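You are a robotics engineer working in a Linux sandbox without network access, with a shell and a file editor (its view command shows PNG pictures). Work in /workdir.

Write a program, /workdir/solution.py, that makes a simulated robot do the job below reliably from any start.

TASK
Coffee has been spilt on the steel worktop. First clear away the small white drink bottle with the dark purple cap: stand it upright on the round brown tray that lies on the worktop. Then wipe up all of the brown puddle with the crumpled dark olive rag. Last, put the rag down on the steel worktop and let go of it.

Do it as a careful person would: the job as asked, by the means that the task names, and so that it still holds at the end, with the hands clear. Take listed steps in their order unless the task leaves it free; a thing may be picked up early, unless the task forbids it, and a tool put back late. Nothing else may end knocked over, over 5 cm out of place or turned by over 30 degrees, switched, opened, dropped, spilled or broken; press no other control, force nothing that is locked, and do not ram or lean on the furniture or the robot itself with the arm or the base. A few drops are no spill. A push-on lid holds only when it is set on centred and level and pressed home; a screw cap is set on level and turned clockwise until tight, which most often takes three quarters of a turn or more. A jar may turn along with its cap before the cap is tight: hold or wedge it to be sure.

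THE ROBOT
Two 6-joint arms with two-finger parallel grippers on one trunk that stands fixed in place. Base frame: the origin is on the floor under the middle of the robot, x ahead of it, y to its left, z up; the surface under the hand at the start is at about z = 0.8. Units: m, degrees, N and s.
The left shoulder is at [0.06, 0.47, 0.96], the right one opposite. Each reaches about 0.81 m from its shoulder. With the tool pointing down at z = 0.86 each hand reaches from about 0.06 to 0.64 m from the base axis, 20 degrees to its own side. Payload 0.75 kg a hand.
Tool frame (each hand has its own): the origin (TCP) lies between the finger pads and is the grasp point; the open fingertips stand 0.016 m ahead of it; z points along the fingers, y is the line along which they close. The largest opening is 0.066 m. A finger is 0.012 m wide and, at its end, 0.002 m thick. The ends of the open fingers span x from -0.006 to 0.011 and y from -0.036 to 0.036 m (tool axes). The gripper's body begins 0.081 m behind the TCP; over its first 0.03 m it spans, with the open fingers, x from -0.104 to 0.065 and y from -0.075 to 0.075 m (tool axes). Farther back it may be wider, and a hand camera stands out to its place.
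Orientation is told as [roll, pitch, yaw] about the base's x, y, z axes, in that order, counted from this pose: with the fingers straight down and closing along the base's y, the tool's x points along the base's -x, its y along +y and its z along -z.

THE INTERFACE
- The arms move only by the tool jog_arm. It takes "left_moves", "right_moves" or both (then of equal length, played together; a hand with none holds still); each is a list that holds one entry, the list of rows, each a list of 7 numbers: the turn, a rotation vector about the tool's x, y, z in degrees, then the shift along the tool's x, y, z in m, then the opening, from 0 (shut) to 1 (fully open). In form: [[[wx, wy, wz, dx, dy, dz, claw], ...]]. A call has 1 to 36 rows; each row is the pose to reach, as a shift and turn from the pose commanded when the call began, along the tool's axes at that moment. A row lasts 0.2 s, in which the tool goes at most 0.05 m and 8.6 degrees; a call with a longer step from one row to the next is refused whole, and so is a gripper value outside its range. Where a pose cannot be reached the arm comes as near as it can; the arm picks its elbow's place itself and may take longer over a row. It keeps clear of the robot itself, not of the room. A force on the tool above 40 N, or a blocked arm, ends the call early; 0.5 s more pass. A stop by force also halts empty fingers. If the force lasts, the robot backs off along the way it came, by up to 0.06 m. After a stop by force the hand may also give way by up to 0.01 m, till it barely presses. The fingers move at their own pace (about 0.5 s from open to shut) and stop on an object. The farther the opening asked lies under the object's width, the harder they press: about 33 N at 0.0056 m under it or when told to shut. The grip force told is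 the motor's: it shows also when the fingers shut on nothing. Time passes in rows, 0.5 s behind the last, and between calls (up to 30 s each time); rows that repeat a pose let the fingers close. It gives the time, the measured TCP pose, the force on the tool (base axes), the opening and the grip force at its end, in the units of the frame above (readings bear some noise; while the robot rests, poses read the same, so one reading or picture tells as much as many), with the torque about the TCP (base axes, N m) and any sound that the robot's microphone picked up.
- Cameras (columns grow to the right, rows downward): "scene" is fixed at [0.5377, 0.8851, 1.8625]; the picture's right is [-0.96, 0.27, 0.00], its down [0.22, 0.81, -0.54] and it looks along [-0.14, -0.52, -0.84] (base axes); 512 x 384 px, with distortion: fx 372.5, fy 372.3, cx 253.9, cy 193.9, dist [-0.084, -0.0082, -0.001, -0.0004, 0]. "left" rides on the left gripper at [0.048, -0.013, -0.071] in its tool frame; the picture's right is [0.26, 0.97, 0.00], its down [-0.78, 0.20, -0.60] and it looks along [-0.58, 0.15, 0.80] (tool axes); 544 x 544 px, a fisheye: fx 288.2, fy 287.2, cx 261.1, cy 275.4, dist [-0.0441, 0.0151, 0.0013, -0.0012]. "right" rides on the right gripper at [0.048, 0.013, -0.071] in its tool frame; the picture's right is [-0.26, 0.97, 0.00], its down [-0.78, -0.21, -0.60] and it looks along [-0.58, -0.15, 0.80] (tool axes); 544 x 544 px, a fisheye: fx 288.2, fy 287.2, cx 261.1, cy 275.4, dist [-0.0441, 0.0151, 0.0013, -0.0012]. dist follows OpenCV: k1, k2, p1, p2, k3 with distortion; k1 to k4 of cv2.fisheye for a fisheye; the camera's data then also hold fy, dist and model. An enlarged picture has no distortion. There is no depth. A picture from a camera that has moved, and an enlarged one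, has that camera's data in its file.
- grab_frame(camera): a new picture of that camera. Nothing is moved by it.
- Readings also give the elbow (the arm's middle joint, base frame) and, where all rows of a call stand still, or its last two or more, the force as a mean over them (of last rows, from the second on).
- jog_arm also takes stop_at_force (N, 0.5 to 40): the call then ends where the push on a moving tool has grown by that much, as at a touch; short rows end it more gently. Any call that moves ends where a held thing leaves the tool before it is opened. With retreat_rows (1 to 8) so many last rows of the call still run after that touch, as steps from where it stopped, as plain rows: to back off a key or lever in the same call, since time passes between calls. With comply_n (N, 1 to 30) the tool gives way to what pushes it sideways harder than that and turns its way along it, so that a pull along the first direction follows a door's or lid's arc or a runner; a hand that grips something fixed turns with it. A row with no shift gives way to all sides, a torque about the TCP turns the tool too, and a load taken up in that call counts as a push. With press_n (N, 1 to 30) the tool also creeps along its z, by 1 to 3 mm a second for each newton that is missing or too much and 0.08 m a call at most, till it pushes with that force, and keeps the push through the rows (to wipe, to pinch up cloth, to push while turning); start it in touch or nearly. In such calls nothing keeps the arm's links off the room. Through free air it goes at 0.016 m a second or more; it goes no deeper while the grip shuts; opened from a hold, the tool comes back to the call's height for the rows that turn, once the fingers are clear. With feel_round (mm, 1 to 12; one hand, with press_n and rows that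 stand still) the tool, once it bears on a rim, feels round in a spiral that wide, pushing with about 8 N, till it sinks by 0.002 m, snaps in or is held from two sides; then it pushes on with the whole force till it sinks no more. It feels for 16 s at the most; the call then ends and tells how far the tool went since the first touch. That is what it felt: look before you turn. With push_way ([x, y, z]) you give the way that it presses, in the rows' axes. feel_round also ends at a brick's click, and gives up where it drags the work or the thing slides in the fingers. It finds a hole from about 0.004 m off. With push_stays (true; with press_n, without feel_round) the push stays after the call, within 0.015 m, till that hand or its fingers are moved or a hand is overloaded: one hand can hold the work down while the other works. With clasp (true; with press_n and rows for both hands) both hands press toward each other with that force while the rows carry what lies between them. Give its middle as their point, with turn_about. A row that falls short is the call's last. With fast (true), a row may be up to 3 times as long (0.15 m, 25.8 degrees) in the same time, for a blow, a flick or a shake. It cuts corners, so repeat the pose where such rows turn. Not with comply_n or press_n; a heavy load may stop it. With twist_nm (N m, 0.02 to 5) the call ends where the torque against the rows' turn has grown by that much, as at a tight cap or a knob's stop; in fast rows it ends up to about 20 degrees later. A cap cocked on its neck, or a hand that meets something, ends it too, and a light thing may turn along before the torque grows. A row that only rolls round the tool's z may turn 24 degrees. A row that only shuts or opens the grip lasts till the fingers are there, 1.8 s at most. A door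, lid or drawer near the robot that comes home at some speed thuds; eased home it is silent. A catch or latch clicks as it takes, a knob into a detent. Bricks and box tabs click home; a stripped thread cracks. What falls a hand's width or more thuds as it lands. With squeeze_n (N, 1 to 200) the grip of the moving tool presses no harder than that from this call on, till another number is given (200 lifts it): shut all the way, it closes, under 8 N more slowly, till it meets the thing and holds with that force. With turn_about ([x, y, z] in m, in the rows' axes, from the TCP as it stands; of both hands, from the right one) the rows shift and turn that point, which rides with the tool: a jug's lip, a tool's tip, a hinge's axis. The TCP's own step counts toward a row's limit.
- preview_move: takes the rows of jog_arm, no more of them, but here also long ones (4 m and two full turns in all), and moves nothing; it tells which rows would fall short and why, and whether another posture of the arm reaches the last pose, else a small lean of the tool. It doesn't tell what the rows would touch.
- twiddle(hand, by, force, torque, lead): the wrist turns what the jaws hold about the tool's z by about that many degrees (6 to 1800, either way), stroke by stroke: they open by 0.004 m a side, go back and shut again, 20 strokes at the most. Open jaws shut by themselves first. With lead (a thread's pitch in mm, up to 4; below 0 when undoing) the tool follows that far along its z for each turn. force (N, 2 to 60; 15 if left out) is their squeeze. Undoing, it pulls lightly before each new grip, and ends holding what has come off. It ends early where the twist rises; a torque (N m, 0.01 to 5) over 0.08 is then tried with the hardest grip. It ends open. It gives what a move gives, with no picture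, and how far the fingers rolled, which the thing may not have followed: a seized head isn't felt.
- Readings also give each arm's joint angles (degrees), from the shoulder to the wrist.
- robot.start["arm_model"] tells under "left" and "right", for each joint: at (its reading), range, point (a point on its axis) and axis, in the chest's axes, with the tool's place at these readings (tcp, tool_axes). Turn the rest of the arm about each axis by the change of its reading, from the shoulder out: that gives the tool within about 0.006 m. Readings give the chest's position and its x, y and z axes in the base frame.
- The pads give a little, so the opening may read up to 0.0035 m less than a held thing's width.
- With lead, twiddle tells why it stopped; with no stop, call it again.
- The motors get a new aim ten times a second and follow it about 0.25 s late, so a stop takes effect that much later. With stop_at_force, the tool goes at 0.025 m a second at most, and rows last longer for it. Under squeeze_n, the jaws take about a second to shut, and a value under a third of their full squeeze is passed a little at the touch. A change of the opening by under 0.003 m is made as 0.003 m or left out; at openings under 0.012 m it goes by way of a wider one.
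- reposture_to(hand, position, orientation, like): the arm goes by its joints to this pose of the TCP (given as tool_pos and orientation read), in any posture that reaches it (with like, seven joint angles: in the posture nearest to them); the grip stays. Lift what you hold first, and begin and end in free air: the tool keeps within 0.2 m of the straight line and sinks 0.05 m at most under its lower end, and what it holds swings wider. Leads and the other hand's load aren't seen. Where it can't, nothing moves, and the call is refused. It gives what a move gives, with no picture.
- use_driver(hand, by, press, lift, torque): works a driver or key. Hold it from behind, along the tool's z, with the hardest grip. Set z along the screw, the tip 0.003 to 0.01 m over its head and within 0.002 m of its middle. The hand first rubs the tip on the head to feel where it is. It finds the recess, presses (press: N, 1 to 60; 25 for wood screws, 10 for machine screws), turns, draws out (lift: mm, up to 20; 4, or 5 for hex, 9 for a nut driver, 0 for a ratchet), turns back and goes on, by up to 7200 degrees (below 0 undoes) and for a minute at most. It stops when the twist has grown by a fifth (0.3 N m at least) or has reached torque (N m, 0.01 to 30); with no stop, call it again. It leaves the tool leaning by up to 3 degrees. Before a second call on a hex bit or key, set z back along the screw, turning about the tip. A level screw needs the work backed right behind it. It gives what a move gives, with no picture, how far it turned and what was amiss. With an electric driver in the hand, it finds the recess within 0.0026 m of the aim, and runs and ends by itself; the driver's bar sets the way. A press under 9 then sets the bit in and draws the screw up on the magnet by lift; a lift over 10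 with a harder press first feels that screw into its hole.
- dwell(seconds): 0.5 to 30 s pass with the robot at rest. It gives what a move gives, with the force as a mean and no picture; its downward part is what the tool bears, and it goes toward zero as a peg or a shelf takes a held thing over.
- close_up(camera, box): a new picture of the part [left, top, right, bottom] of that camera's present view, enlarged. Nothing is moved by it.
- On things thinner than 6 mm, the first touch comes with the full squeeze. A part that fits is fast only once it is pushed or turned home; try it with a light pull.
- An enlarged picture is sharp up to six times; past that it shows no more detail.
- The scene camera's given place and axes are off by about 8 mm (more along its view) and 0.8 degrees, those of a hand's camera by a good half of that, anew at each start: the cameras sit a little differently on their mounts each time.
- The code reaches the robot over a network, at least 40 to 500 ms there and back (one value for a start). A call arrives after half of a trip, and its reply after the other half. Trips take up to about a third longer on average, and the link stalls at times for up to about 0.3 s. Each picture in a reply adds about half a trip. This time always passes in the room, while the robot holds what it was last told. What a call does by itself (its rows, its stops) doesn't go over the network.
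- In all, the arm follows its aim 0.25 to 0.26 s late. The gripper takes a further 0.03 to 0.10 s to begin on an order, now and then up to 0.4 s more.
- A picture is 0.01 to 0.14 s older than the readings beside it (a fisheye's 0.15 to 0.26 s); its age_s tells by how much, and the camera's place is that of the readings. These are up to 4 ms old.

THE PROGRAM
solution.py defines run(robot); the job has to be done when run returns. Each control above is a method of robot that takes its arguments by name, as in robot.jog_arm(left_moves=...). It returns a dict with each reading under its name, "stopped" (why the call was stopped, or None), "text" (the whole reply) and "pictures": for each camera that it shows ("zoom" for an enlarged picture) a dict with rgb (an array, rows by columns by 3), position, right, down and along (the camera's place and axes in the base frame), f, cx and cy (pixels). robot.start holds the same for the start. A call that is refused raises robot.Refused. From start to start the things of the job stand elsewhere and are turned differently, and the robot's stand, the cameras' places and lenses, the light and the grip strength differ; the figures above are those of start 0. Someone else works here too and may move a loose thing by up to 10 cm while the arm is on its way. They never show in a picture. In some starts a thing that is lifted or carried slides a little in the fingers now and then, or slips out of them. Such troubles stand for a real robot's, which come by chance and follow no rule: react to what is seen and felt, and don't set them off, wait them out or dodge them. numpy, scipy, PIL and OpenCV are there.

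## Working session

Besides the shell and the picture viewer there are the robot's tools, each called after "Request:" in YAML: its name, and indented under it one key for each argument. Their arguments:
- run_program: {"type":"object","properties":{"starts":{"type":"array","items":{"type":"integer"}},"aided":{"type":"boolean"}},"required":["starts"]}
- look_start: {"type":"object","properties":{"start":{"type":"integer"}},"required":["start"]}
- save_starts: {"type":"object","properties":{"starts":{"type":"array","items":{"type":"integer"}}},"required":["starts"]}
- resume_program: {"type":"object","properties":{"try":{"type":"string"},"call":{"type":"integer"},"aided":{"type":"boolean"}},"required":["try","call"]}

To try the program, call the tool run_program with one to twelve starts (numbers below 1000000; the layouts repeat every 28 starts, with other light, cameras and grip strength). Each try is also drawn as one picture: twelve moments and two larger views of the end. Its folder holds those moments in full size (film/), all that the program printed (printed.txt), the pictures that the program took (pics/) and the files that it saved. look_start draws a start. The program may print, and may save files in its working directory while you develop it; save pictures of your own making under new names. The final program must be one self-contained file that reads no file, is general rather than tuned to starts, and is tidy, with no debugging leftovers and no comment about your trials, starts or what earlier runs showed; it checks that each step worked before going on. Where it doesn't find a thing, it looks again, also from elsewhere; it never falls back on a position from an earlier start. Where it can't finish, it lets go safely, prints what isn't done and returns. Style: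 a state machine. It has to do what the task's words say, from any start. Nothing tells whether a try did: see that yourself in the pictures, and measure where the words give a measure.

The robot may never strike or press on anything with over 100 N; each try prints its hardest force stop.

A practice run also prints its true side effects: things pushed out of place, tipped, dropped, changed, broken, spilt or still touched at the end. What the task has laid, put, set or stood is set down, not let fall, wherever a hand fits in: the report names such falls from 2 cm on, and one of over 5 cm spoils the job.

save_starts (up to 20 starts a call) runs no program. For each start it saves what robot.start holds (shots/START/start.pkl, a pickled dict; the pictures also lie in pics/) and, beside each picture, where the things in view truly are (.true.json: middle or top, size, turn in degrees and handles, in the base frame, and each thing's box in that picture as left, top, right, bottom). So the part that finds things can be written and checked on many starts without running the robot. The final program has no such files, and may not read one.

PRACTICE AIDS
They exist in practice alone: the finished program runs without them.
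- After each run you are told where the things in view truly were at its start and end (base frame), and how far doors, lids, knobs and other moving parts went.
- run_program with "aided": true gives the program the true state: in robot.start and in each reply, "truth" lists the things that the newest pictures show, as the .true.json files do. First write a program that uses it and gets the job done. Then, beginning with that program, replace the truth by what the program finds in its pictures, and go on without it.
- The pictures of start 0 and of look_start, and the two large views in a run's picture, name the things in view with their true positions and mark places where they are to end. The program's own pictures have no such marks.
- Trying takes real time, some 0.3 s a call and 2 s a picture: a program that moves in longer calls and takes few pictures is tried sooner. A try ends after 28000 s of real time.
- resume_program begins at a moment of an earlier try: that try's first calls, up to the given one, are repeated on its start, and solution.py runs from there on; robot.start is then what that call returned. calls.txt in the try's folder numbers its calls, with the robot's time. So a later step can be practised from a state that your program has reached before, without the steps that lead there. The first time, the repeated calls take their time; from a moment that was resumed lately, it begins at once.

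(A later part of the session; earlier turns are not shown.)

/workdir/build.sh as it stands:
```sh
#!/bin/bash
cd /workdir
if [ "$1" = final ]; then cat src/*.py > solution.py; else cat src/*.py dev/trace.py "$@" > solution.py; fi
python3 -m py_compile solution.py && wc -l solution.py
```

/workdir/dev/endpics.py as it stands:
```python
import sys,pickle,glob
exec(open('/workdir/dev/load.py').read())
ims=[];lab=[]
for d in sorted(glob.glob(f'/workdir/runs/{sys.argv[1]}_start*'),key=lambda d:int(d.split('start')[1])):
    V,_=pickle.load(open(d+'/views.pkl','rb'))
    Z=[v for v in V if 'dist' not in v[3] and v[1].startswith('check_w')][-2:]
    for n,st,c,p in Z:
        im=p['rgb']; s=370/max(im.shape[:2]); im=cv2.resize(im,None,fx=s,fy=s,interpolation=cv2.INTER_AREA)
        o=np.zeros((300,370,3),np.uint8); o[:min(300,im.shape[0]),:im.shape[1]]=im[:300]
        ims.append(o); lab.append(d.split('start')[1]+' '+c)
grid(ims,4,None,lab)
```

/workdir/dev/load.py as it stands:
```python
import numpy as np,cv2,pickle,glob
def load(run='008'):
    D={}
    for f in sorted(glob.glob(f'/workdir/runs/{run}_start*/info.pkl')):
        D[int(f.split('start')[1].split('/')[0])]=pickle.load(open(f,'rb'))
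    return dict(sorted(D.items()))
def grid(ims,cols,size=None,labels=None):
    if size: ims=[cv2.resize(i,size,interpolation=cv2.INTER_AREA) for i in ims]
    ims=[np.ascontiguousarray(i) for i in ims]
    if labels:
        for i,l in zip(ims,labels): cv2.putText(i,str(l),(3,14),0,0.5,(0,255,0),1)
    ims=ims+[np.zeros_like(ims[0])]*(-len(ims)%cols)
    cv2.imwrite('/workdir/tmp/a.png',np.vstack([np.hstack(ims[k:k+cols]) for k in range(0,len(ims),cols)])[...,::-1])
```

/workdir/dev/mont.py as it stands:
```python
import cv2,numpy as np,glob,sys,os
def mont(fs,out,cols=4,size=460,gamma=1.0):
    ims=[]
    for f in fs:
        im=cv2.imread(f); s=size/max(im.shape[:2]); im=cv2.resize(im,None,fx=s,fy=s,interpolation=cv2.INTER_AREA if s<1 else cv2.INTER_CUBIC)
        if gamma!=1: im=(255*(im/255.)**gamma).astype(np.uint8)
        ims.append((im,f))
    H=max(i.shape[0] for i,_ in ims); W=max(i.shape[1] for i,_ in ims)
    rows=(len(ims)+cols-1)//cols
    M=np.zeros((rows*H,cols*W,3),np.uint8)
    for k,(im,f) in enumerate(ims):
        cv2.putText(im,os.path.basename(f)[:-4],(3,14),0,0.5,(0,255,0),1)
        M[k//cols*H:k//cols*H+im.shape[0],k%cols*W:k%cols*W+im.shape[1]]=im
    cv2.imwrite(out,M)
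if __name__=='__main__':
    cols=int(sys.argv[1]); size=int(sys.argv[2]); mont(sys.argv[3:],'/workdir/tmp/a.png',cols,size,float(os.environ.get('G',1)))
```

```bash
cd /workdir; cat src/40_job.py
```

```text
# ---------------------------------------------------------------- the job

class GiveUp(Exception):
    """The job can't be finished."""


def wiping_path(points):
    """Corners of two crossing zigzags that cover the points and a margin round them."""
    middle = points.mean(0)
    axes = np.linalg.eigh(np.cov((points - middle).T) + 1e-9 * np.eye(2))[1].T
    corners = []
    for lanes, strokes in (axes, axes[::-1]):
        side, along = (points - middle) @ lanes, (points - middle) @ strokes
        count = int(np.ceil(np.ptp(side) / LANE)) + 1
        for number, offset in enumerate(np.linspace(side.min(), side.max(), count)):
            near = along[np.abs(side - offset) <= max(LANE, np.abs(side - offset).min())]
            ends = [near.min() - WIPE_MARGIN, near.max() + WIPE_MARGIN]
            corners += [middle + offset * lanes + end * strokes for end in ends[::1 if number % 2 else -1]]
    return np.array(corners)


class Job:
    """The state machine. Each state returns the next one; the last returns None."""

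    MOST_VISITS = 8

    def __init__(self, robot):
        self.robot = robot
        self.left, self.right = Hand(robot, "left"), Hand(robot, "right")
        self.cap = self.tray = self.spill = self.stains = self.rag = self.dry_side = None
        self.carrier, self.cap_z = self.left, None
        self.undone = ["stand the bottle on the tray", "wipe up the puddle", "put the rag down"]

    def run(self):
        state, visits = self.find_bottle, Counter()
        try:
            while state is not None:
                visits[state.__name__] += 1
                if visits[state.__name__] > self.MOST_VISITS:
                    raise GiveUp(f"no success at the step '{state.__name__}'")
                state = state()
            print("Done: the bottle stands on the tray, the puddle is wiped up, the rag is put down.")
        except (GiveUp, self.robot.Refused) as trouble:
            print(f"Stopped: {trouble}. Not done: {', '.join(self.undone)}.")
            self.let_go_safely()

    # ---- looking and keeping clear

    def look_at_scene(self):
        return View(self.robot.grab_frame(camera="scene")["pictures"]["scene"], "scene")

    def work_pose(self, spot, z):
        """The right hand's pose at a spot, or at the nearest place that it reaches. The farther out
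        it works, the more it leans back, which keeps its bracket off the things at the back."""
        hand = self.right
        spot = hand.within(at_height(spot, z), WORK_REACH[1])
        tilt = max(np.interp(hand.reach_to(spot), WORK_REACH, WORK_TILT), np.interp(spot[0], (0.45, 0.65), (0, 35)))
        return spot, hand.facing(spot, tilt)

    def point_at(self, spot):
        """Holds the right hand high, with its fingers pointing at a spot on the worktop."""
        spot, attitude = self.work_pose(spot, TOP_Z)
        self.right.travel(spot - 0.24 * attitude[:, 2], attitude, OVER_RAG)

    def look_down(self, spot):
        self.point_at(spot)
        return self.right.look()

    def park(self, hand):
        place = at_height(hand.shoulder + [0.21, 0, 0], OVER_BOTTLE)
        if flat_distance(hand.position, place) > 0.04:
            hand.travel(place, hand.facing(place, 0), OVER_BOTTLE)

    def back_off(self, hand):
        """Opens the hand and draws it back along its fingers and up."""
        hand.grip(1.0)
        away = hand.position - 0.1 * hand.attitude[:, 2]
        hand.move(at_height(away, max(away[2], hand.position[2] + 0.05)))

    def let_go_safely(self):
        for hand in (self.left, self.right):
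            try:
                if hand.claw < 1:
                    hand.press_down(TOUCH, TOP_Z)
                    self.back_off(hand)
                self.park(hand)
            except self.robot.Refused:
                pass

    # ---- the bottle

    def bottle_views(self):
        """Pictures of the worktop from one place after another."""
        for hand, other, place in ((self.left, self.right, (0.28, 0.14)), (self.right, self.left, (0.28, -0.2)),
                                   (self.left, self.right, (0.25, 0.28)), (self.left, self.right, (0.30, 0.02))):
            self.park(other)
            place = at_height(place, OVER_BOTTLE)
            hand.travel(place, hand.facing(place, 25), OVER_BOTTLE)
            yield hand.look()
            yield self.look_at_scene()

    def find_bottle(self):
        self.cap = tray = None
        for view in self.bottle_views():
            self.cap = find_cap(view) if self.cap is None else self.cap
            seen = find_tray(view)
            tray = tray if seen is None else seen
            if self.cap is not None and tray is not None and view.camera == "scene":
                self.tray = tray
                return self.choose_carrier
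        raise GiveUp("no tray in sight" if tray is None else "no upright bottle in sight")

    def landing(self, hand):
        """Where the hand sets the bottle down: the tray's middle, or a little short of it if that is far."""
        return hand.within(self.tray, max(CAP_REACH[0], hand.reach_to(self.tray) - ON_TRAY / 2))

    def carrying_reach(self, hand):
        return max(hand.reach_to(self.cap), hand.reach_to(self.landing(hand)))

    def choose_carrier(self):
        """Takes the hand that has to stretch less, and gets the other out of the way."""
        self.carrier, other = sorted((self.left, self.right), key=self.carrying_reach)
        self.park(other)
        return self.hover_by_cap

    def cap_attitude(self):
        return self.carrier.facing(self.cap, np.interp(self.carrying_reach(self.carrier), CAP_REACH, CAP_TILT))

    def hover_by_cap(self):
        """Brings the hand's camera near the cap and sees where it really is."""
        hand, attitude = self.carrier, self.cap_attitude()
        place = self.cap - 0.12 * attitude[:, 2]
        hand.travel(at_height(place, max(place[2], self.cap[2] + 0.07)), attitude, self.cap[2] + 0.07)
        expected, self.cap = self.cap, find_cap(hand.look())
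        if self.cap is None:
            return self.find_bottle
        if flat_distance(self.cap, self.tray) < ON_TRAY:
            return self.check_bottle
        return self.choose_carrier if flat_distance(self.cap, expected) > 0.04 else self.grasp_cap

    def grasp_cap(self):
        """Closes in on the cap by sight and shuts the fingers on it."""
        hand, attitude = self.carrier, self.cap_attitude()
        for gap in (0.05, 0.0, 0.0, 0.0):
            arrived = hand.settle(self.cap - gap * attitude[:, 2], attitude, within=0.003, pace=0.02)
            cap = find_cap(hand.look())
            if not arrived or (cap is None and gap > 0):
                return self.recover_bottle
            if cap is None:  # too deep in the hand's shadow; the opening will tell if it is there
                break
            expected, self.cap = self.cap, cap
            if np.linalg.norm(cap - expected) > 0.03:
                self.back_off(hand)
                return self.choose_carrier
            if np.linalg.norm(cap - hand.position) < 0.004:
                break
        hand.grip(0.0)
        self.cap_z = hand.position[2]
        return self.carry_bottle if abs(hand.opening - 2 * CAP_RADIUS) < 0.006 else self.recover_bottle

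    def holds_bottle(self):
        return self.carrier.opening > CAP_RADIUS

    def carry_bottle(self):
        """Carries the bottle upright, just over the tray's rim. It goes in stages, each of which begins
        at the full height; the first is short, since the arm sags as its joints turn about."""
        hand, height = self.carrier, self.cap_z + LIFT
        upright, bearing, stride = hand.attitude, hand.bearing(hand.position), 0.02
        for _ in range(20):
            if not self.holds_bottle():
                return self.recover_bottle
            if flat_distance(hand.position, self.landing(hand)) < 0.025:
                self.update_tray()
                if flat_distance(hand.position, self.landing(hand)) < 0.04:
                    return self.set_bottle_down
            way = at_height(self.landing(hand) - hand.position, 0)
            if hand.stopped:  # a straight arm can read its friction as a force: bend it, keeping off the tray
                inward = unit(at_height(hand.shoulder - hand.position, 0))
                step = 0.06 * (inward - unit(way) * (inward @ unit(way)))
            elif hand.position[2] < height - 0.008:
                step = np.zeros(3)
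            else:
                step, stride = unit(way) * min(np.linalg.norm(way), stride), 0.07
            place = at_height(hand.position + step, height)
            swing = Rotation.from_euler("z", hand.bearing(place) - bearing, degrees=True).as_matrix()
            hand.move(place, swing @ upright, pace=0.016)
        return self.carry_bottle

    def update_tray(self):
        tray = find_tray(self.look_at_scene())
        self.tray = self.tray if tray is None else tray

    def set_bottle_down(self):
        hand, standing = self.carrier, self.cap_z + TRAY_FLOOR
        landed = hand.press_down(TOUCH, standing - 0.03)
        if not self.holds_bottle():
            return self.recover_bottle
        if not landed:
            return self.carry_bottle
        self.back_off(hand)
        return self.check_bottle

    def recover_bottle(self):
        """The fingers don't hold the cap: frees them and starts over."""
        self.back_off(self.carrier)
        return self.find_bottle

    def check_bottle(self):
        """Sees that the bottle stands free and upright, well inside the tray."""
        self.cap = find_cap(self.carrier.look())
        self.park(self.carrier)
        self.update_tray()
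        if self.cap is None or flat_distance(self.cap, self.tray) > ON_TRAY:
            return self.find_bottle
        self.undone = self.undone[-2:]
        return self.find_spill

    # ---- the puddle and the rag

    def search(self, find, spots):
        """Looks down at one spot after another till the finder has a patch, then looks straight at that."""
        for spot in spots:
            patch = find(self.look_down(spot), spot, self.tray)
            for _ in range(3):
                if patch is None or flat_distance(patch.middle, spot) < 0.03:
                    break
                spot = patch.middle
                patch = find(self.look_down(spot), spot, self.tray)
            if patch is not None:
                return patch
        return None

    def find_spill(self):
        self.spill = self.search(find_puddle, LOOK_SPOTS)
        if self.spill is None:
            raise GiveUp("no puddle in sight")
        self.stains = self.spill.points
        return self.locate_rag

    def locate_rag(self):
        known = [] if self.rag is None else [self.rag]
        patch = self.search(find_rag, known + LOOK_SPOTS[::-1])
        if patch is None:
            raise GiveUp("no rag in sight")
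        self.rag = patch.core
        if self.dry_side is None:
            self.dry_side = unit(patch.middle - self.spill.middle)
        return self.pinch_rag

    def pinch_rag(self):
        """Presses the open fingers on the thick middle of the rag and shuts them."""
        hand = self.right
        spot, attitude = self.work_pose(self.rag, TOP_Z + RAG_HEIGHT / 2)
        hand.settle(spot - 0.14 * attitude[:, 2], attitude, within=0.015)
        patch = find_rag(hand.look(), spot, self.tray)
        if patch is not None:
            if flat_distance(patch.core, self.rag) > 0.03:
                self.rag = patch.core
                return self.locate_rag
            spot, attitude = self.work_pose(patch.core, spot[2])
        hand.settle(spot + 0.05 * UP, attitude, within=0.01, pace=0.02)
        if not rag_lies_at(hand.look(), spot):
            return self.locate_rag
        hand.press_down(PINCH_PRESS, TOP_Z - 0.01)
        hand.grip(0.0, PINCH_PRESS)
        if self.holds_rag():
            hand.settle(at_height(hand.position, OVER_RAG), within=0.02, pace=0.02)
        return self.wipe if self.holds_rag() else self.recover_rag

    def holds_rag(self):
        return self.right.opening > 0.002

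    def recover_rag(self):
        """The fingers don't hold the rag: frees them and looks for it, first where the hand is."""
        self.rag = self.right.position
        self.back_off(self.right)
        return self.locate_rag

    def lower_rag(self, spot):
        """Carries the rag over a spot and lowers it till it bears on the worktop."""
        hand = self.right
        spot, attitude = self.work_pose(spot, TOP_Z + RAG_HEIGHT / 2)
        hand.travel(at_height(spot, OVER_RAG), attitude, OVER_RAG)
        if not self.holds_rag():
            return False
        hand.move(spot + 0.03 * UP, attitude, pace=0.02)
        return self.holds_rag() and hand.press_down(TOUCH, TOP_Z - 0.01) and self.holds_rag()

    def beside_spill(self, distance):
        """A place on the side of the spill where the rag lay, with room for the rag beside the tray."""
        place = self.spill.middle + distance * self.dry_side
        way = at_height(place - self.tray, 0)
        return place + unit(way) * max(0.0, TRAY_RADIUS + RAG_SPREAD - np.linalg.norm(way))

    def wipe(self):
        """Sets the rag down beside the coffee and rubs it to and fro over all of it."""
        self.update_tray()
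        entry = self.beside_spill(np.max((self.spill.points - self.spill.middle[:2]) @ self.dry_side[:2]) + 0.08)
        through = self.lower_rag(entry) and self.right.sweep([*wiping_path(self.stains), entry[:2]], TOUCH)
        if not self.holds_rag():
            return self.recover_rag
        return self.put_rag_down if through else self.wipe

    def put_rag_down(self):
        if not self.lower_rag(self.beside_spill(0.21)):
            return self.put_rag_down if self.holds_rag() else self.recover_rag
        self.rag = self.right.position
        self.back_off(self.right)
        return self.check_worktop

    def check_worktop(self):
        """Sees that no coffee is left and that the rag has stayed on the worktop."""
        self.point_at(self.spill.middle)
        rim = self.spill.middle[:2] + (np.ptp(self.spill.points, axis=0).max() / 2 + 0.06) * circle(16)
        self.stains = find_stains(self.right.look_closely([at_height(point, TOP_Z) for point in rim]), self.spill)
        if self.stains is not None:
            return self.locate_rag
        self.undone = self.undone[-1:]
        if self.search(find_rag, [self.rag] + LOOK_SPOTS[::-1]) is None:
            raise GiveUp("the rag is not to be seen on the worktop")
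        self.park(self.right)
        return None


def run(robot):
    Job(robot).run()
```

```bash
cd /workdir; python3 dev/endpics.py 018; cat dev/onepass.py dev/shuffle.py dev/ragdrop.py dev/trace.py
```

```text
def wiping_path(points):
    m = points.mean(0)
    return np.array([m + [0, 0.03], m - [0, 0.03]])
# dev: first displace bottle and rag by up to 10 cm with the robot itself, then do the job
_job_run = Job.run
SHUFFLE_RAG = False
def _shuffled(self):
    rng = np.random.default_rng(int(abs(self.left.position[0]) * 1e4))
    truth = {x["name"][:4]: np.array(x["centre"]) for x in self.robot.start["truth"] if "centre" in x}
    bottle, tray, rag = truth["yogh"], truth["serv"], truth["wipi"]
    edge = rag[0] - 0.308
    while True:
        a = rng.uniform(0, 2 * np.pi); to = bottle + 0.1 * np.array([np.cos(a), np.sin(a), 0])
        if flat_distance(to, tray) > 0.235 and flat_distance(to, rag) > 0.11 and to[0] > edge + 0.05: break
    print("bottle to", to.round(3))
    landing, check = Job.landing, Job.check_bottle
    Job.landing = lambda s, hand: to
    def stop(s): return None
    Job.check_bottle = stop
    _job_run(self)
    Job.landing, Job.check_bottle = landing, check
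    if SHUFFLE_RAG:
        self.park(self.left)
        for _ in range(1000):
            a = rng.uniform(0, 2 * np.pi); t2 = rag + 0.1 * np.array([np.cos(a), np.sin(a), 0])
            if flat_distance(t2, tray) > 0.28 and flat_distance(t2, to) > 0.14 and t2[0] < rag[0] + 0.04 and t2[0] > rag[0] - 0.06: break
        else: t2 = None
        if t2 is not None and flat_distance(to, rag) > 0.19:
            print("rag to", t2.round(3))
            self.rag, self.dry_side = rag[:2], UP
            self.right.move(at_height(self.right.position, 1.1)); self.point_at(rag)
            self.pinch_rag(); self.lower_rag(t2); self.back_off(self.right)
            self.rag = self.dry_side = None
    _job_run(self)
Job.run = _shuffled
# dev: lets go of the rag once, in the middle of the first wipe
_sweep = Hand.sweep
def _sweep_once(self, path, force):
    Hand.sweep = _sweep
    k = 1 + int(abs(self.position[0]) * 1e4) % 3
    _sweep(self, [*path[:k], (path[k - 1] + path[k]) / 2], force)
    self.grip(1.0)
    self.move(self.position + 0.08 * UP); self.grip(0.0)
    return False
Hand.sweep = _sweep_once


# ---- development trace (not part of the final program)
import pickle as _pk
_plain_run = run
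def run(robot):
    log = open("trace.txt", "w"); views = []; states = []; now = {"t": 0, "state": ""}
    def say(*a):
        print(*a, file=log, flush=True)
    def short(t):
        return [(x["name"][:4], x["centre"], x.get("tilt")) for x in t or [] if x["name"][:4] in ("yogh", "serv", "wipi")]
    class Spy:
        start, Refused = robot.start, robot.Refused
        n = 0
        def __getattr__(self, name):
            def call(**kw):
                rep = getattr(robot, name)(**kw); Spy.n += 1
                if name == "jog_arm":
                    h = "left" if "left_moves" in kw else "right"; rows = kw[h + "_moves"][0]; now["t"] = rep["time_s"]
                    say(f"  {Spy.n} t{rep['time_s']} {h[0]} n{len(rows)} d{np.round(rows[-1][3:6], 3)}", rep[h + "_tool_pos"], rep[h + "_orientation"],
                        "F", rep[h + "_force"], "op", rep[h + "_opening"], rep["stopped"] or "", [l for l in rep["text"].splitlines() if "sound" in l or "heard" in l] or "")
                    if rep["stopped"]: print("STOP", Spy.n, now["state"], rep["stopped"][:90])
                elif "pictures" in rep:
                    say(f"  {Spy.n} {name} {kw}", short(rep.get("truth")))
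                    views.append((Spy.n, now["state"], kw["camera"], list(rep["pictures"].values())[0]))
                return rep
            return call
    def wrap(name):
        f = getattr(Job, name)
        def g(self):
            now["state"] = name; say("==", name); states.append(f"{name[:9]}@{Spy.n}"); return f(self)
        g.__name__ = name
        setattr(Job, name, g)
    import inspect as _in
    skip = ("run", "__init__", "let_go_safely", "bottle_views", "holds_bottle", "holds_rag", "update_tray", "look_at_scene", "cap_attitude")
    for name, f in list(vars(Job).items()):
        if _in.isfunction(f) and name not in skip and not name.startswith(("holds", "_")) and not _in.isgeneratorfunction(f) and len(_in.signature(f).parameters) == 1:
            wrap(name)
    for name in [n for n in globals() if n.startswith(("find_", "rag_lies")) and n != "find_lens"]:
        def mk(f, name):
            def g(*a, **k):
                r = f(*a, **k)
                say("    ", name, f"{r.middle[:2].round(3)} core {r.core.round(3)} A{r.area*1e4:.0f} d{r.depth.max():.3f} r{r.redness:.2f} y{r.yellowness:.2f} l{r.light:.2f} e{r.enclosed:.2f}" if isinstance(r, Patch) else np.round(r, 4) if isinstance(r, np.ndarray) and r.ndim == 1 else str(np.shape(r) or r))
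                return r
            return g
        globals()[name] = mk(globals()[name], name)
    job = Job(Spy())
    try:
        job.run()
    finally:
        print(" ".join(states), "t", now["t"])
        _pk.dump((views, {k: getattr(job, k) if not isinstance(getattr(job, k), Patch) else getattr(job, k).points for k in ("tray", "spill", "rag")}), open("views.pkl", "wb"))
```

View /workdir/tmp/a.png

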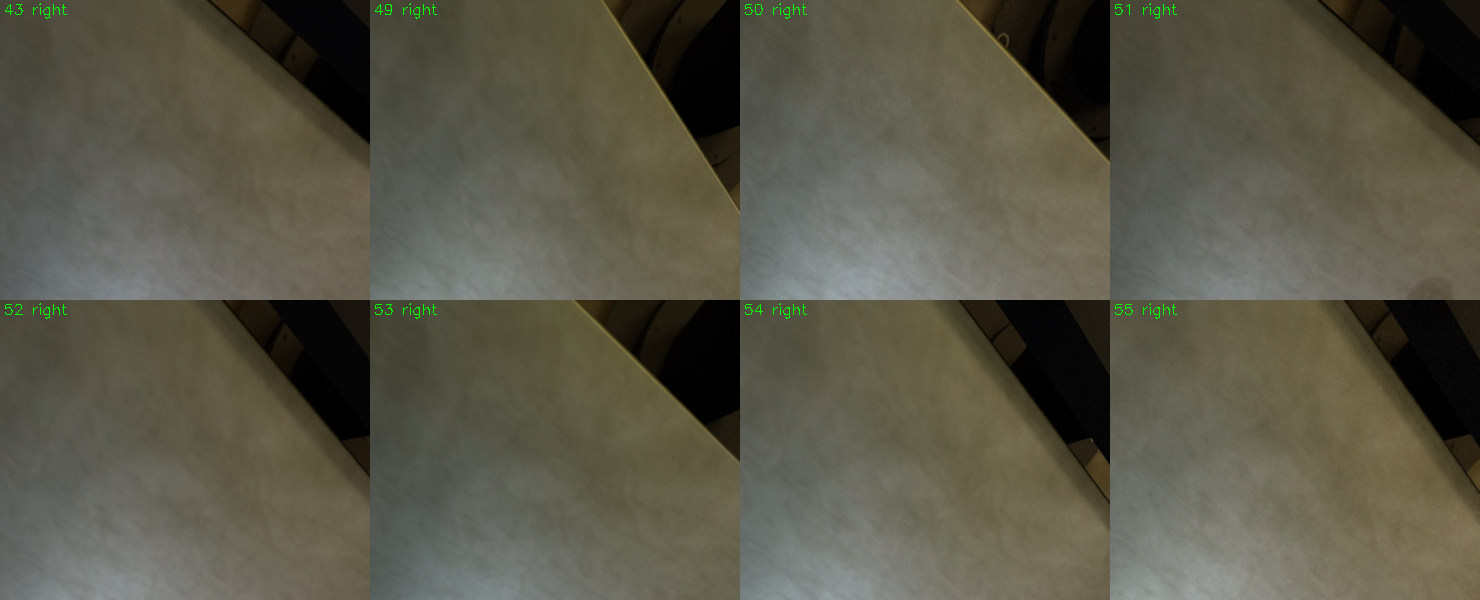

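```bash
cd /workdir; ls runs/018_start51/pics | tail -8; tail -25 runs/018_start51/trace.txt; python3 - <<'E'
from PIL import Image
import glob, numpy as np
fs=sorted(glob.glob('runs/018_start51/pics/*.png'))
z=[i for i,f in enumerate(fs) if 'zoom' in f][-1]
ims=[Image.open(f).convert('RGB').resize((700,700)) for f in (fs[z-1],fs[z])]
a=np.hstack([np.array(i) for i in ims]).astype(float)/255
Image.fromarray((a**0.7*255).astype('uint8')).save('tmp/a.png')
E
```

```text
105_scene.json
105_scene.png
133_right.json
133_right.png
134_zoom.json
134_zoom.png
136_right.json
136_right.png
  92 t176.4 r n30 d[ 0.05   0.014 -0.001] [0.2909, -0.2341, 0.8269] [-0.1, -1.2, 36.3] F [-5.8, -11.3, 9.5] op 0.0105  
  93 t183.1 r n30 d[-0.003 -0.04   0.   ] [0.3213, -0.2594, 0.8264] [-0.1, -1.2, 36.4] F [13.6, 8.3, 9.8] op 0.0105  
  94 t189.8 r n30 d[-0.032  0.075  0.001] [0.2948, -0.1837, 0.827] [-0.1, -0.8, 36.4] F [-11.7, -11.1, 8.5] op 0.0105  
  95 t196.2 r n29 d[-0.105 -0.089  0.002] [0.4309, -0.1912, 0.8269] [0.0, -0.9, 36.4] F [-15.5, -8.7, 8.4] op 0.0105  
== put_rag_down
  96 t198.1 r n6 d[-0.002  0.    -0.113] [0.4317, -0.1944, 0.9128] [0.0, 2.4, 36.2] F [-1.7, -0.2, -9.8] op 0.0101  
  97 t199.8 r n5 d[-0.077 -0.051 -0.03 ] [0.5218, -0.1907, 0.9602] [0.2, -14.7, 31.3] F [-18.5, -10.8, -4.3] op 0.0101  
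  98 t202.4 r n10 d[ 0.025 -0.001  0.107] [0.5305, -0.1879, 0.8545] [0.2, -13.8, 31.1] F [-13.0, -7.5, 0.3] op 0.0101  
  99 t205.9 r n14 d[0. 0. 0.] [0.5332, -0.186, 0.83] [0.2, -14.3, 31.1] F [0.7, 0.2, 8.7] op 0.0101  
  100 t209.3 r n14 d[0. 0. 0.] [0.5341, -0.1862, 0.8283] [0.1, -14.5, 31.1] F [5.3, 4.4, 8.1] op 0.0101  
  101 t212.8 r n14 d[0. 0. 0.] [0.5341, -0.1862, 0.8272] [0.1, -14.6, 31.1] F [3.3, 2.0, 8.6] op 0.0101  
  102 t215.9 r n6 d[0. 0. 0.] [0.5344, -0.186, 0.8275] [0.1, -14.6, 31.2] F [-3.9, -2.6, 0.1] op 0.0659  
  103 t216.8 r n1 d[0. 0. 0.] [0.5345, -0.1861, 0.8275] [0.1, -14.6, 31.2] F [-4.5, -2.4, -1.2] op 0.0659  
  104 t218.4 r n5 d[-0.  -0.  -0.1] [0.5105, -0.2008, 0.8985] [0.2, -12.1, 30.7] F [13.7, 7.5, -4.8] op 0.0659  
== check_worktop
  105 t219.7 r n3 d[-0.009  0.    -0.041] [0.5068, -0.2029, 0.9359] [0.2, -11.4, 30.7] F [-1.7, -1.9, -10.5] op 0.0659  
  106 t222.3 r n10 d[ 0.143  0.095 -0.135] [0.3171, -0.2024, 1.0454] [-1.0, -1.4, 45.6] F [11.9, 11.8, 2.6] op 0.0659  
  107 grab_frame {'camera': 'right'} [('yogh', [0.44, 0.063, 0.898], 0), ('serv', [0.48, 0.13, 0.812], 0), ('wipi', [0.531, -0.182, 0.813], None)]
  108 close_up {'camera': 'right', 'box': [158, 27, 365, 219]} [('yogh', [0.44, 0.063, 0.898], 0), ('serv', [0.48, 0.13, 0.812], 0), ('wipi', [0.531, -0.182, 0.813], None)]
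     find_stains None
  109 t225.1 r n8 d[-0.104 -0.128  0.018] [0.4755, -0.2235, 1.0406] [0.4, -15.2, 31.0] F [-15.5, -9.6, -5.4] op 0.0659  
  110 grab_frame {'camera': 'right'} [('yogh', [0.44, 0.063, 0.898], 0), ('serv', [0.48, 0.13, 0.812], 0), ('wipi', [0.531, -0.182, 0.813], None)]
     find_rag [ 0.516 -0.189] core [ 0.519 -0.186] A129 d0.049 r0.17 y0.44 l-1.17 e1.00
  111 t226.9 r n4 d[-0.016  0.    -0.057] [0.4781, -0.2235, 1.1001] [0.4, -15.8, 30.9] F [-17.8, -9.5, -12.3] op 0.0659  
  112 t230.4 r n14 d[ 0.294 -0.104 -0.084] [0.2733, -0.469, 1.099] [0.4, 0.5, -0.1] F [12.2, 1.1, 6.6] op 0.0659  
```

View /workdir/tmp/a.png

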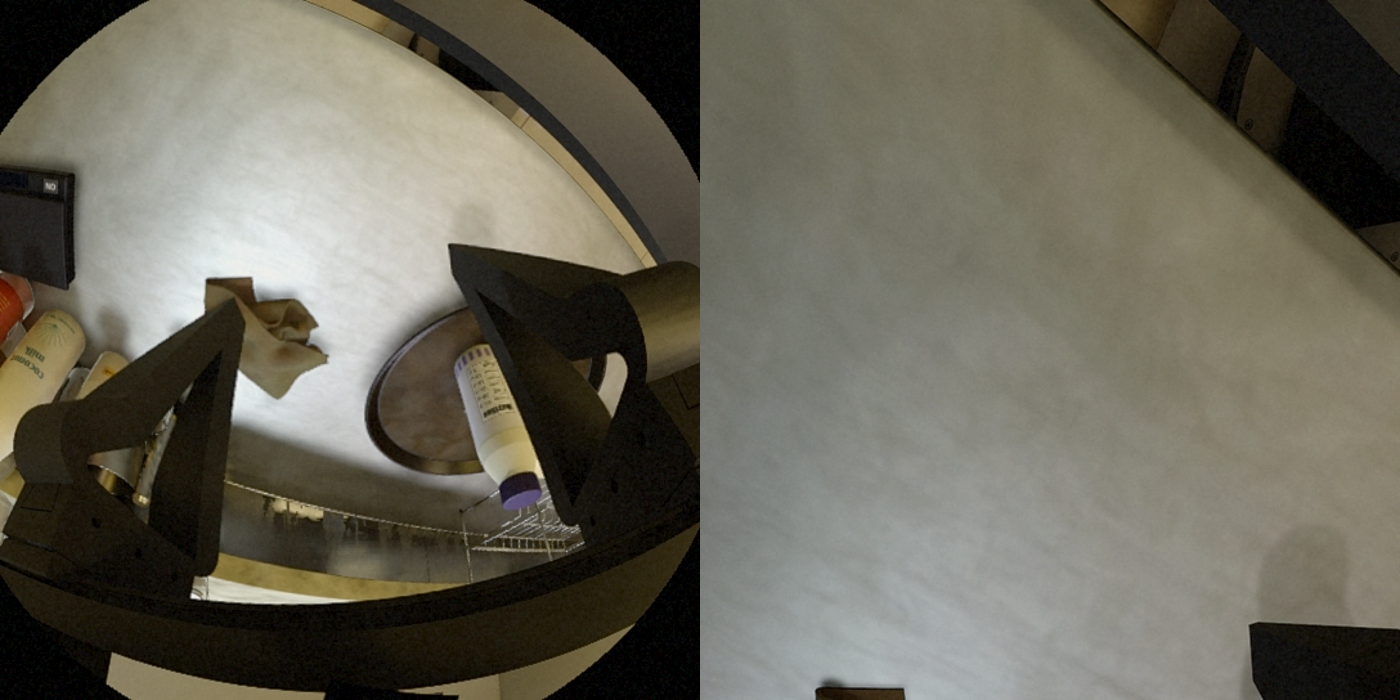

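```bash
cd /workdir; cat > dev/shortfirst.py <<'E'
# dev: the first wipe covers only a part of the puddle
_wiping_path = wiping_path
def wiping_path(points):
    globals()["wiping_path"] = _wiping_path
    m = points.mean(0)
    axes = np.linalg.eigh(np.cov((points - m).T))[1].T
    end = points[np.argmax((points - m) @ axes[1] * np.sign(axes[1][0]))]
    k = int(abs(m[0]) * 1e4) % 3
    to = end + (m - end) * (0.0, 0.5, 1.0)[k]
    print("short wipe", k)
    return np.array([to])
E
./build.sh dev/shortfirst.py
```

```text
885 solution.py
```

Request:
run_program:
  starts: [56,57,58,59,60,61]
  aided: true

```text
start 56: the program ran to its end; ended at 237 s after 115 calls; force stops 0; side effects: none; picture: runs/019_start56/film.png
truly, at the start (base frame, m): yoghurt drink bottle middle [0.405, -0.054, 0.893], turned -156.0 degrees; serving tray middle [0.48, 0.18, 0.812], turned -90.0 degrees; wiping rag middle [0.528, -0.125, 0.814], its own corners [[0.463, -0.073, 0.802], [0.552, -0.043, 0.802], [0.533, -0.035, 0.804], [0.459, -0.235, 0.811]], 31% lying open; steel worktop top [0.5, 0.2, 0.8], turned -90.0 degrees; bottle cap middle [0.405, -0.054, 0.98], turned -155.0 degrees; scale power key middle [0.44, -0.412, 0.823], slid to -0.0 (shut 0.0, open 0.002); mint sprig middle [0.673, -0.233, 0.837], turned -90.0 degrees; bottle cap middle [0.686, -0.303, 0.949], turned -110.0 degrees; ribbed glass middle [0.673, -0.233, 0.836], turned -90.0 degrees; bar spoon middle [0.736, -0.175, 0.959], turned 132.0 degrees; steel muddler middle [0.719, -0.204, 0.883], turned -90.0 degrees; saucer middle [0.52, 0.439, 0.81], turned -90.0 degrees; squeeze bottle middle [0.686, -0.303, 0.869], turned -110.0 degrees; bottle cap middle [0.664, -0.396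, 1.034], turned -98.0 degrees; bar spoon middle [0.772, -0.106, 0.958], turned -8.0 degrees; long muddler middle [0.772, -0.179, 0.977], turned -90.0 degrees
truly, at the end (base frame, m): yoghurt drink bottle middle [0.481, 0.165, 0.898], turned -133.0 degrees; serving tray middle [0.48, 0.18, 0.812], turned -90.0 degrees; wiping rag middle [0.54, -0.13, 0.816], its own corners [[0.51, -0.101, 0.802], [0.542, -0.048, 0.802], [0.533, -0.051, 0.807], [0.477, -0.176, 0.802]], 24% lying open; steel worktop top [0.5, 0.2, 0.8], turned -90.0 degrees; scale power key middle [0.44, -0.412, 0.823], slid to -0.0 (shut 0.0, open 0.002); scale tare key middle [0.459, -0.547, 0.823], slid to -0.0 (shut 0.0, open 0.002); bottle cap middle [0.628, -0.49, 1.106], turned 20.0 degrees; coffee cup middle [0.311, 0.713, 0.834], turned -178.0 degrees; bar scale middle [0.506, -0.472, 0.815], turned -82.0 degrees; coffee cup middle [0.508, 0.578, 0.834], turned -117.0 degrees; saucer middle [0.52, 0.439, 0.81], turned -90.0 degrees; bottle cap middle [0.481, 0.165, 0.985], turned -133.0 degrees; blood orange syrup bottle middle [0.628, -0.49, 0.957], turned 20.0 degrees; bottle cap middle [0.664, -0.396, 1.034], turned -98.0 degrees; bottle cap middle [0.648, -0.668, 1.034], turned -145.0 degrees; coconut milk bottle middle [0.664, -0.396, 0.919], turned -98.0 degrees
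truly, parts that move: scale power key slides from 0 (shut) to 2 (open) mm: -0 at the start, -0 to -0 on the way, -0 at the end; scale tare key slides from 0 (shut) to 2 (open) mm: -0 at the start, -0 to -0 on the way, -0 at the end
short wipe 0
Done: the bottle stands on the tray, the puddle is wiped up, the rag is put down.
find_bott@0 choose_ca@6 hover_by_@6 grasp_cap@8 carry_bot@21 set_bottl@29 check_bot@35 find_spil@39 locate_ra@43 pinch_rag@45 wipe@56 put_rag_d@63 check_wor@71 locate_ra@75 pinch_rag@77 wipe@88 put_rag_d@98 check_wor@107 t 236.9

start 57: the program ran to its end; ended at 235 s after 129 calls; force stops 0; side effects: none; picture: runs/019_start57/film.png
truly, at the start (base frame, m): yoghurt drink bottle middle [0.442, -0.053, 0.893], turned 101.0 degrees; serving tray middle [0.53, 0.18, 0.812], turned -90.0 degrees; wiping rag middle [0.578, -0.125, 0.814], its own corners [[0.513, -0.073, 0.802], [0.602, -0.043, 0.802], [0.583, -0.036, 0.804], [0.509, -0.235, 0.811]], 31% lying open; steel worktop top [0.55, 0.2, 0.8], turned -90.0 degrees; bottle cap middle [0.442, -0.053, 0.98], turned 101.0 degrees
truly, at the end (base frame, m): yoghurt drink bottle middle [0.53, 0.193, 0.898], turned 131.0 degrees; serving tray middle [0.53, 0.18, 0.812], turned -90.0 degrees; wiping rag middle [0.575, -0.132, 0.814], its own corners [[0.527, -0.122, 0.802], [0.578, -0.045, 0.802], [0.561, -0.05, 0.806], [0.53, -0.159, 0.802]], 26% lying open; steel worktop top [0.55, 0.2, 0.8], turned -90.0 degrees; scale power key middle [0.49, -0.413, 0.823], slid to -0.0 (shut 0.0, open 0.002); scale tare key middle [0.509, -0.547, 0.823], slid to -0.0 (shut 0.0, open 0.002); coffee cup middle [0.361, 0.713, 0.834], turned -178.0 degrees; bottle cap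 middle [0.53, 0.193, 0.985], turned 131.0 degrees; bar scale middle [0.556, -0.472, 0.815], turned -82.0 degrees; bottle cap middle [0.678, -0.49, 1.106], turned 20.0 degrees; coffee cup middle [0.558, 0.578, 0.834], turned -117.0 degrees; saucer middle [0.571, 0.439, 0.81], turned -90.0 degrees; blood orange syrup bottle middle [0.678, -0.49, 0.957], turned 20.0 degrees
truly, parts that move: scale power key slides from 0 (shut) to 2 (open) mm: -0 at the start, -0 to -0 on the way, -0 at the end; scale tare key slides from 0 (shut) to 2 (open) mm: -0 at the start, -0 to -0 on the way, -0 at the end
STOP 19 carry_bottle stopped in row 7 (left hand): the held thing left the tool; the commanded pose is now the 
short wipe 1
Done: the bottle stands on the tray, the puddle is wiped up, the rag is put down.
find_bott@0 choose_ca@5 hover_by_@5 grasp_cap@7 carry_bot@13 recover_b@19 find_bott@22 choose_ca@25 hover_by_@25 grasp_cap@27 carry_bot@36 set_bottl@42 check_bot@48 find_spil@52 locate_ra@54 pinch_rag@58 wipe@70 put_rag_d@77 check_wor@86 locate_ra@90 pinch_rag@92 wipe@103 put_rag_d@113 check_wor@121 t 234.9

start 58: the program ran to its end; ended at 259 s after 127 calls; force stops 0; side effects: none; picture: runs/019_start58/film.png
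truly, at the start (base frame, m): yoghurt drink bottle middle [0.415, -0.067, 0.893], turned -88.0 degrees; serving tray middle [0.48, 0.18, 0.812], turned -90.0 degrees; wiping rag middle [0.528, -0.125, 0.814], its own corners [[0.463, -0.073, 0.802], [0.552, -0.043, 0.802], [0.533, -0.035, 0.804], [0.459, -0.235, 0.811]], 31% lying open; steel worktop top [0.5, 0.2, 0.8], turned -90.0 degrees; bottle cap middle [0.415, -0.067, 0.98], turned -88.0 degrees; scale power key middle [0.44, -0.412, 0.823], slid to -0.0 (shut 0.0, open 0.002); bottle cap middle [0.686, -0.303, 0.949], turned -110.0 degrees; saucer middle [0.52, 0.439, 0.81], turned -90.0 degrees; bottle cap middle [0.664, -0.396, 1.034], turned -98.0 degrees; mint sprig middle [0.673, -0.233, 0.837], turned -90.0 degrees; ribbed glass middle [0.673, -0.233, 0.836], turned -90.0 degrees; bar spoon middle [0.736, -0.175, 0.959], turned 132.0 degrees; bar scale middle [0.506, -0.472, 0.815], turned -82.0 degrees; steel muddler middle [0.719, -0.204, 0.883], turned -90.0 degrees; squeeze bottle middle [0.686, -0.303, 0.869], turned -110.0 degrees; coconut milk bottle middle [0.664, -0.396, 0.919], turned -98.0 degrees
truly, at the end (base frame, m): yoghurt drink bottle middle [0.484, 0.167, 0.898], turned -66.0 degrees; serving tray middle [0.48, 0.18, 0.812], turned -90.0 degrees; wiping rag middle [0.522, -0.112, 0.813], its own corners [[0.474, -0.063, 0.802], [0.53, -0.03, 0.802], [0.509, -0.038, 0.807], [0.45, -0.136, 0.802]], 30% lying open; steel worktop top [0.5, 0.2, 0.8], turned -90.0 degrees; scale power key middle [0.44, -0.412, 0.823], slid to -0.0 (shut 0.0, open 0.002); scale tare key middle [0.459, -0.547, 0.823], slid to -0.0 (shut 0.0, open 0.002); bottle cap middle [0.628, -0.49, 1.106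], turned 20.0 degrees; bar scale middle [0.506, -0.472, 0.815], turned -82.0 degrees; coffee cup middle [0.311, 0.713, 0.834], turned -178.0 degrees; coffee cup middle [0.508, 0.578, 0.834], turned -117.0 degrees; bottle cap middle [0.484, 0.167, 0.985], turned -66.0 degrees; saucer middle [0.52, 0.439, 0.81], turned -90.0 degrees; blood orange syrup bottle middle [0.628, -0.49, 0.957], turned 20.0 degrees; bottle cap middle [0.664, -0.396, 1.034], turned -98.0 degrees; bottle cap middle [0.648, -0.668, 1.034], turned -145.0 degrees; coconut milk bottle middle [0.664, -0.396, 0.919], turned -98.0 degrees
truly, parts that move: scale power key slides from 0 (shut) to 2 (open) mm: -0 at the start, -0 to -0 on the way, -0 at the end; scale tare key slides from 0 (shut) to 2 (open) mm: -0 at the start, -0 to -0 on the way, -0 at the end
STOP 20 carry_bottle stopped in row 3 (left hand): the held thing left the tool; the commanded pose is now the 
short wipe 0
Done: the bottle stands on the tray, the puddle is wiped up, the rag is put down.
find_bott@0 choose_ca@6 hover_by_@6 grasp_cap@8 carry_bot@16 recover_b@20 find_bott@23 choose_ca@26 hover_by_@26 grasp_cap@28 carry_bot@34 set_bottl@42 check_bot@48 find_spil@52 locate_ra@56 pinch_rag@58 wipe@69 put_rag_d@76 check_wor@84 locate_ra@88 pinch_rag@90 wipe@101 put_rag_d@111 check_wor@119 t 258.8

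start 59: the program ran to its end; ended at 232 s after 107 calls; force stops 0; side effects: none; picture: runs/019_start59/film.png
truly, at the start (base frame, m): yoghurt drink bottle middle [0.41, -0.052, 0.893], turned -22.0 degrees; serving tray middle [0.48, 0.18, 0.812], turned -90.0 degrees; wiping rag middle [0.528, -0.125, 0.814], its own corners [[0.463, -0.073, 0.802], [0.552, -0.043, 0.802], [0.533, -0.035, 0.804], [0.459, -0.235, 0.811]], 31% lying open; steel worktop top [0.5, 0.2, 0.8], turned -90.0 degrees; bottle cap middle [0.41, -0.052, 0.98], turned -22.0 degrees; mint sprig middle [0.673, -0.233, 0.837], turned -90.0 degrees; bottle cap middle [0.686, -0.303, 0.949], turned -110.0 degrees; ribbed glass middle [0.673, -0.233, 0.836], turned -90.0 degrees; bar spoon middle [0.736, -0.175, 0.959], turned 132.0 degrees; steel muddler middle [0.719, -0.204, 0.883], turned -90.0 degrees; saucer middle [0.52, 0.439, 0.81], turned -90.0 degrees; bottle cap middle [0.664, -0.396, 1.034], turned -98.0 degrees; squeeze bottle middle [0.686, -0.303, 0.869], turned -110.0 degrees; bar scale middle [0.506, -0.472, 0.815], turned -82.0 degrees; coconut milk bottle middle [0.664, -0.396, 0.919], turned -98.0 degrees
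truly, at the end (base frame, m): yoghurt drink bottle middle [0.46, 0.212, 0.898], turned 4.0 degrees; serving tray middle [0.48, 0.18, 0.812], turned -90.0 degrees; wiping rag middle [0.533, -0.13, 0.814], its own corners [[0.466, -0.11, 0.802], [0.54, -0.052, 0.802], [0.532, -0.064, 0.802], [0.479, -0.168, 0.802]], 27% lying open; steel worktop top [0.5, 0.2, 0.8], turned -90.0 degrees; scale power key middle [0.44, -0.412, 0.823], slid to -0.0 (shut 0.0, open 0.002); bottle cap middle [0.46, 0.212, 0.985], turned 4.0 degrees; scale tare key middle [0.459, -0.547, 0.823], slid to -0.0 (shut 0.0, open 0.002); bottle cap middle [0.628, -0.49, 1.106], turned 20.0 degrees; coffee cup middle [0.311, 0.713, 0.834], turned -178.0 degrees; bar scale middle [0.506, -0.472, 0.815], turned -82.0 degrees; coffee cup middle [0.508, 0.578, 0.834], turned -117.0 degrees; saucer middle [0.52, 0.439, 0.81], turned -90.0 degrees; blood orange syrup bottle middle [0.628, -0.49, 0.957], turned 20.0 degrees; bottle cap middle [0.664, -0.396, 1.034], turned -98.0 degrees; bottle cap middle [0.648, -0.668, 1.034], turned -145.0 degrees; coconut milk bottle middle [0.664, -0.396, 0.919], turned -98.0 degrees
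truly, parts that move: scale power key slides from 0 (shut) to 2 (open) mm: -0 at the start, -0 to -0 on the way, -0 at the end; scale tare key slides from 0 (shut) to 2 (open) mm: -0 at the start, -0 to -0 on the way, -0 at the end
short wipe 2
Done: the bottle stands on the tray, the puddle is wiped up, the rag is put down.
find_bott@0 choose_ca@6 hover_by_@6 grasp_cap@8 carry_bot@15 set_bottl@24 check_bot@30 find_spil@34 locate_ra@36 pinch_rag@38 wipe@49 put_rag_d@56 check_wor@64 locate_ra@68 pinch_rag@70 wipe@81 put_rag_d@91 check_wor@99 t 232.1

start 60: the program ran to its end; ended at 228 s after 107 calls; force stops 0; side effects: none; picture: runs/019_start60/film.png
truly, at the start (base frame, m): yoghurt drink bottle middle [0.391, -0.045, 0.893], turned -179.0 degrees; serving tray middle [0.48, 0.18, 0.812], turned -90.0 degrees; wiping rag middle [0.528, -0.125, 0.814], its own corners [[0.463, -0.073, 0.802], [0.552, -0.043, 0.802], [0.533, -0.036, 0.804], [0.459, -0.235, 0.811]], 31% lying open; steel worktop top [0.5, 0.2, 0.8], turned -90.0 degrees; bottle cap middle [0.391, -0.045, 0.98], turned -179.0 degrees; scale power key middle [0.44, -0.413, 0.823], slid to -0.0 (shut 0.0, open 0.002)
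truly, at the end (base frame, m): yoghurt drink bottle middle [0.491, 0.162, 0.898], turned -158.0 degrees; serving tray middle [0.48, 0.18, 0.812], turned -90.0 degrees; wiping rag middle [0.536, -0.136, 0.815], its own corners [[0.521, -0.093, 0.803], [0.544, -0.051, 0.802], [0.523, -0.053, 0.802], [0.487, -0.184, 0.802]], 25% lying open; steel worktop top [0.5, 0.2, 0.8], turned -90.0 degrees; scale power key middle [0.44, -0.413, 0.823], slid to -0.0 (shut 0.0, open 0.002); scale tare key middle [0.459, -0.547, 0.823], slid to -0.0 (shut 0.0, open 0.002); bottle cap middle [0.628, -0.49, 1.106], turned 20.0 degrees; bar scale middle [0.506, -0.472, 0.815], turned -82.0 degrees; coffee cup middle [0.311, 0.713, 0.834], turned -178.0 degrees; coffee cup middle [0.508, 0.578, 0.834], turned -117.0 degrees; saucer middle [0.521, 0.439, 0.81], turned -90.0 degrees; bottle cap middle [0.491, 0.162, 0.985], turned -158.0 degrees; blood orange syrup bottle middle [0.628, -0.49, 0.957], turned 20.0 degrees; bottle cap middle [0.664, -0.396, 1.034], turned -98.0 degrees; bottle cap middle [0.648, -0.668, 1.034], turned -145.0 degrees; coconut milk bottle middle [0.664, -0.396, 0.919], turned -98.0 degrees
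truly, parts that move: scale power key slides from 0 (shut) to 2 (open) mm: -0 at the start, -0 to -0 on the way, -0 at the end; scale tare key slides from 0 (shut) to 2 (open) mm: -0 at the start, -0 to -0 on the way, -0 at the end
short wipe 2
Done: the bottle stands on the tray, the puddle is wiped up, the rag is put down.
find_bott@0 choose_ca@6 hover_by_@6 grasp_cap@8 carry_bot@14 set_bottl@22 check_bot@28 find_spil@32 locate_ra@36 pinch_rag@38 wipe@49 put_rag_d@56 check_wor@64 locate_ra@68 pinch_rag@70 wipe@81 put_rag_d@91 check_wor@99 t 228.2

start 61: the program ran to its end; ended at 262 s after 117 calls; force stops 0; side effects: none; picture: runs/019_start61/film.png
truly, at the start (base frame, m): yoghurt drink bottle middle [0.45, -0.052, 0.893], turned 164.0 degrees; serving tray middle [0.53, 0.18, 0.812], turned -90.0 degrees; wiping rag middle [0.578, -0.125, 0.814], its own corners [[0.513, -0.073, 0.802], [0.602, -0.043, 0.802], [0.583, -0.035, 0.804], [0.509, -0.235, 0.811]], 31% lying open; steel worktop top [0.55, 0.2, 0.8], turned -90.0 degrees; bottle cap middle [0.45, -0.052, 0.98], turned 164.0 degrees; saucer middle [0.57, 0.439, 0.81], turned -90.0 degrees
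truly, at the end (base frame, m): yoghurt drink bottle middle [0.531, 0.149, 0.898], turned -177.0 degrees; serving tray middle [0.53, 0.18, 0.812], turned -90.0 degrees; wiping rag middle [0.578, -0.142, 0.813], its own corners [[0.537, -0.131, 0.802], [0.584, -0.054, 0.802], [0.57, -0.057, 0.803], [0.542, -0.185, 0.802]], 29% lying open; steel worktop top [0.55, 0.2, 0.8], turned -90.0 degrees; scale power key middle [0.49, -0.412, 0.823], slid to -0.0 (shut 0.0, open 0.002); scale tare key middle [0.509, -0.547, 0.823], slid to -0.0 (shut 0.0, open 0.002); coffee cup middle [0.361, 0.713, 0.834], turned -178.0 degrees; bar scale middle [0.556, -0.472, 0.815], turned -82.0 degrees; bottle cap middle [0.678, -0.49, 1.106], turned 20.0 degrees; coffee cup middle [0.558, 0.578, 0.834], turned -117.0 degrees; saucer middle [0.57, 0.439, 0.81], turned -90.0 degrees; bottle cap middle [0.531, 0.149, 0.985], turned -177.0 degrees; blood orange syrup bottle middle [0.678, -0.49, 0.957], turned 20.0 degrees
truly, parts that move: scale power key slides from 0 (shut) to 2 (open) mm: -0 at the start, -0 to -0 on the way, -0 at the end; scale tare key slides from 0 (shut) to 2 (open) mm: -0 at the start, -0 to -0 on the way, -0 at the end
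short wipe 0
Done: the bottle stands on the tray, the puddle is wiped up, the rag is put down.
find_bott@0 choose_ca@6 hover_by_@6 grasp_cap@8 carry_bot@21 set_bottl@29 check_bot@35 find_spil@39 locate_ra@41 pinch_rag@45 wipe@57 put_rag_d@64 check_wor@72 locate_ra@76 pinch_rag@78 wipe@89 put_rag_d@100 check_wor@109 t 262.2
```

```bash
cd /workdir; G=0.8 python3 dev/mont.py 4 370 runs/019_start*/pics/*zoom.png; ls runs/019_start*/pics/*zoom.png; grep -h find_stains runs/019_start*/trace.txt
```

```text
runs/019_start56/pics/093_zoom.png
runs/019_start56/pics/137_zoom.png
runs/019_start57/pics/110_zoom.png
runs/019_start57/pics/152_zoom.png
runs/019_start58/pics/109_zoom.png
runs/019_start58/pics/151_zoom.png
runs/019_start59/pics/087_zoom.png
runs/019_start59/pics/130_zoom.png
runs/019_start60/pics/085_zoom.png
runs/019_start60/pics/128_zoom.png
runs/019_start61/pics/097_zoom.png
runs/019_start61/pics/142_zoom.png
     find_stains (677, 2)
     find_stains None
     find_stains (424, 2)
     find_stains None
     find_stains (558, 2)
     find_stains None
     find_stains (407, 2)
     find_stains None
     find_stains (420, 2)
     find_stains None
     find_stains (899, 2)
     find_stains None
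```

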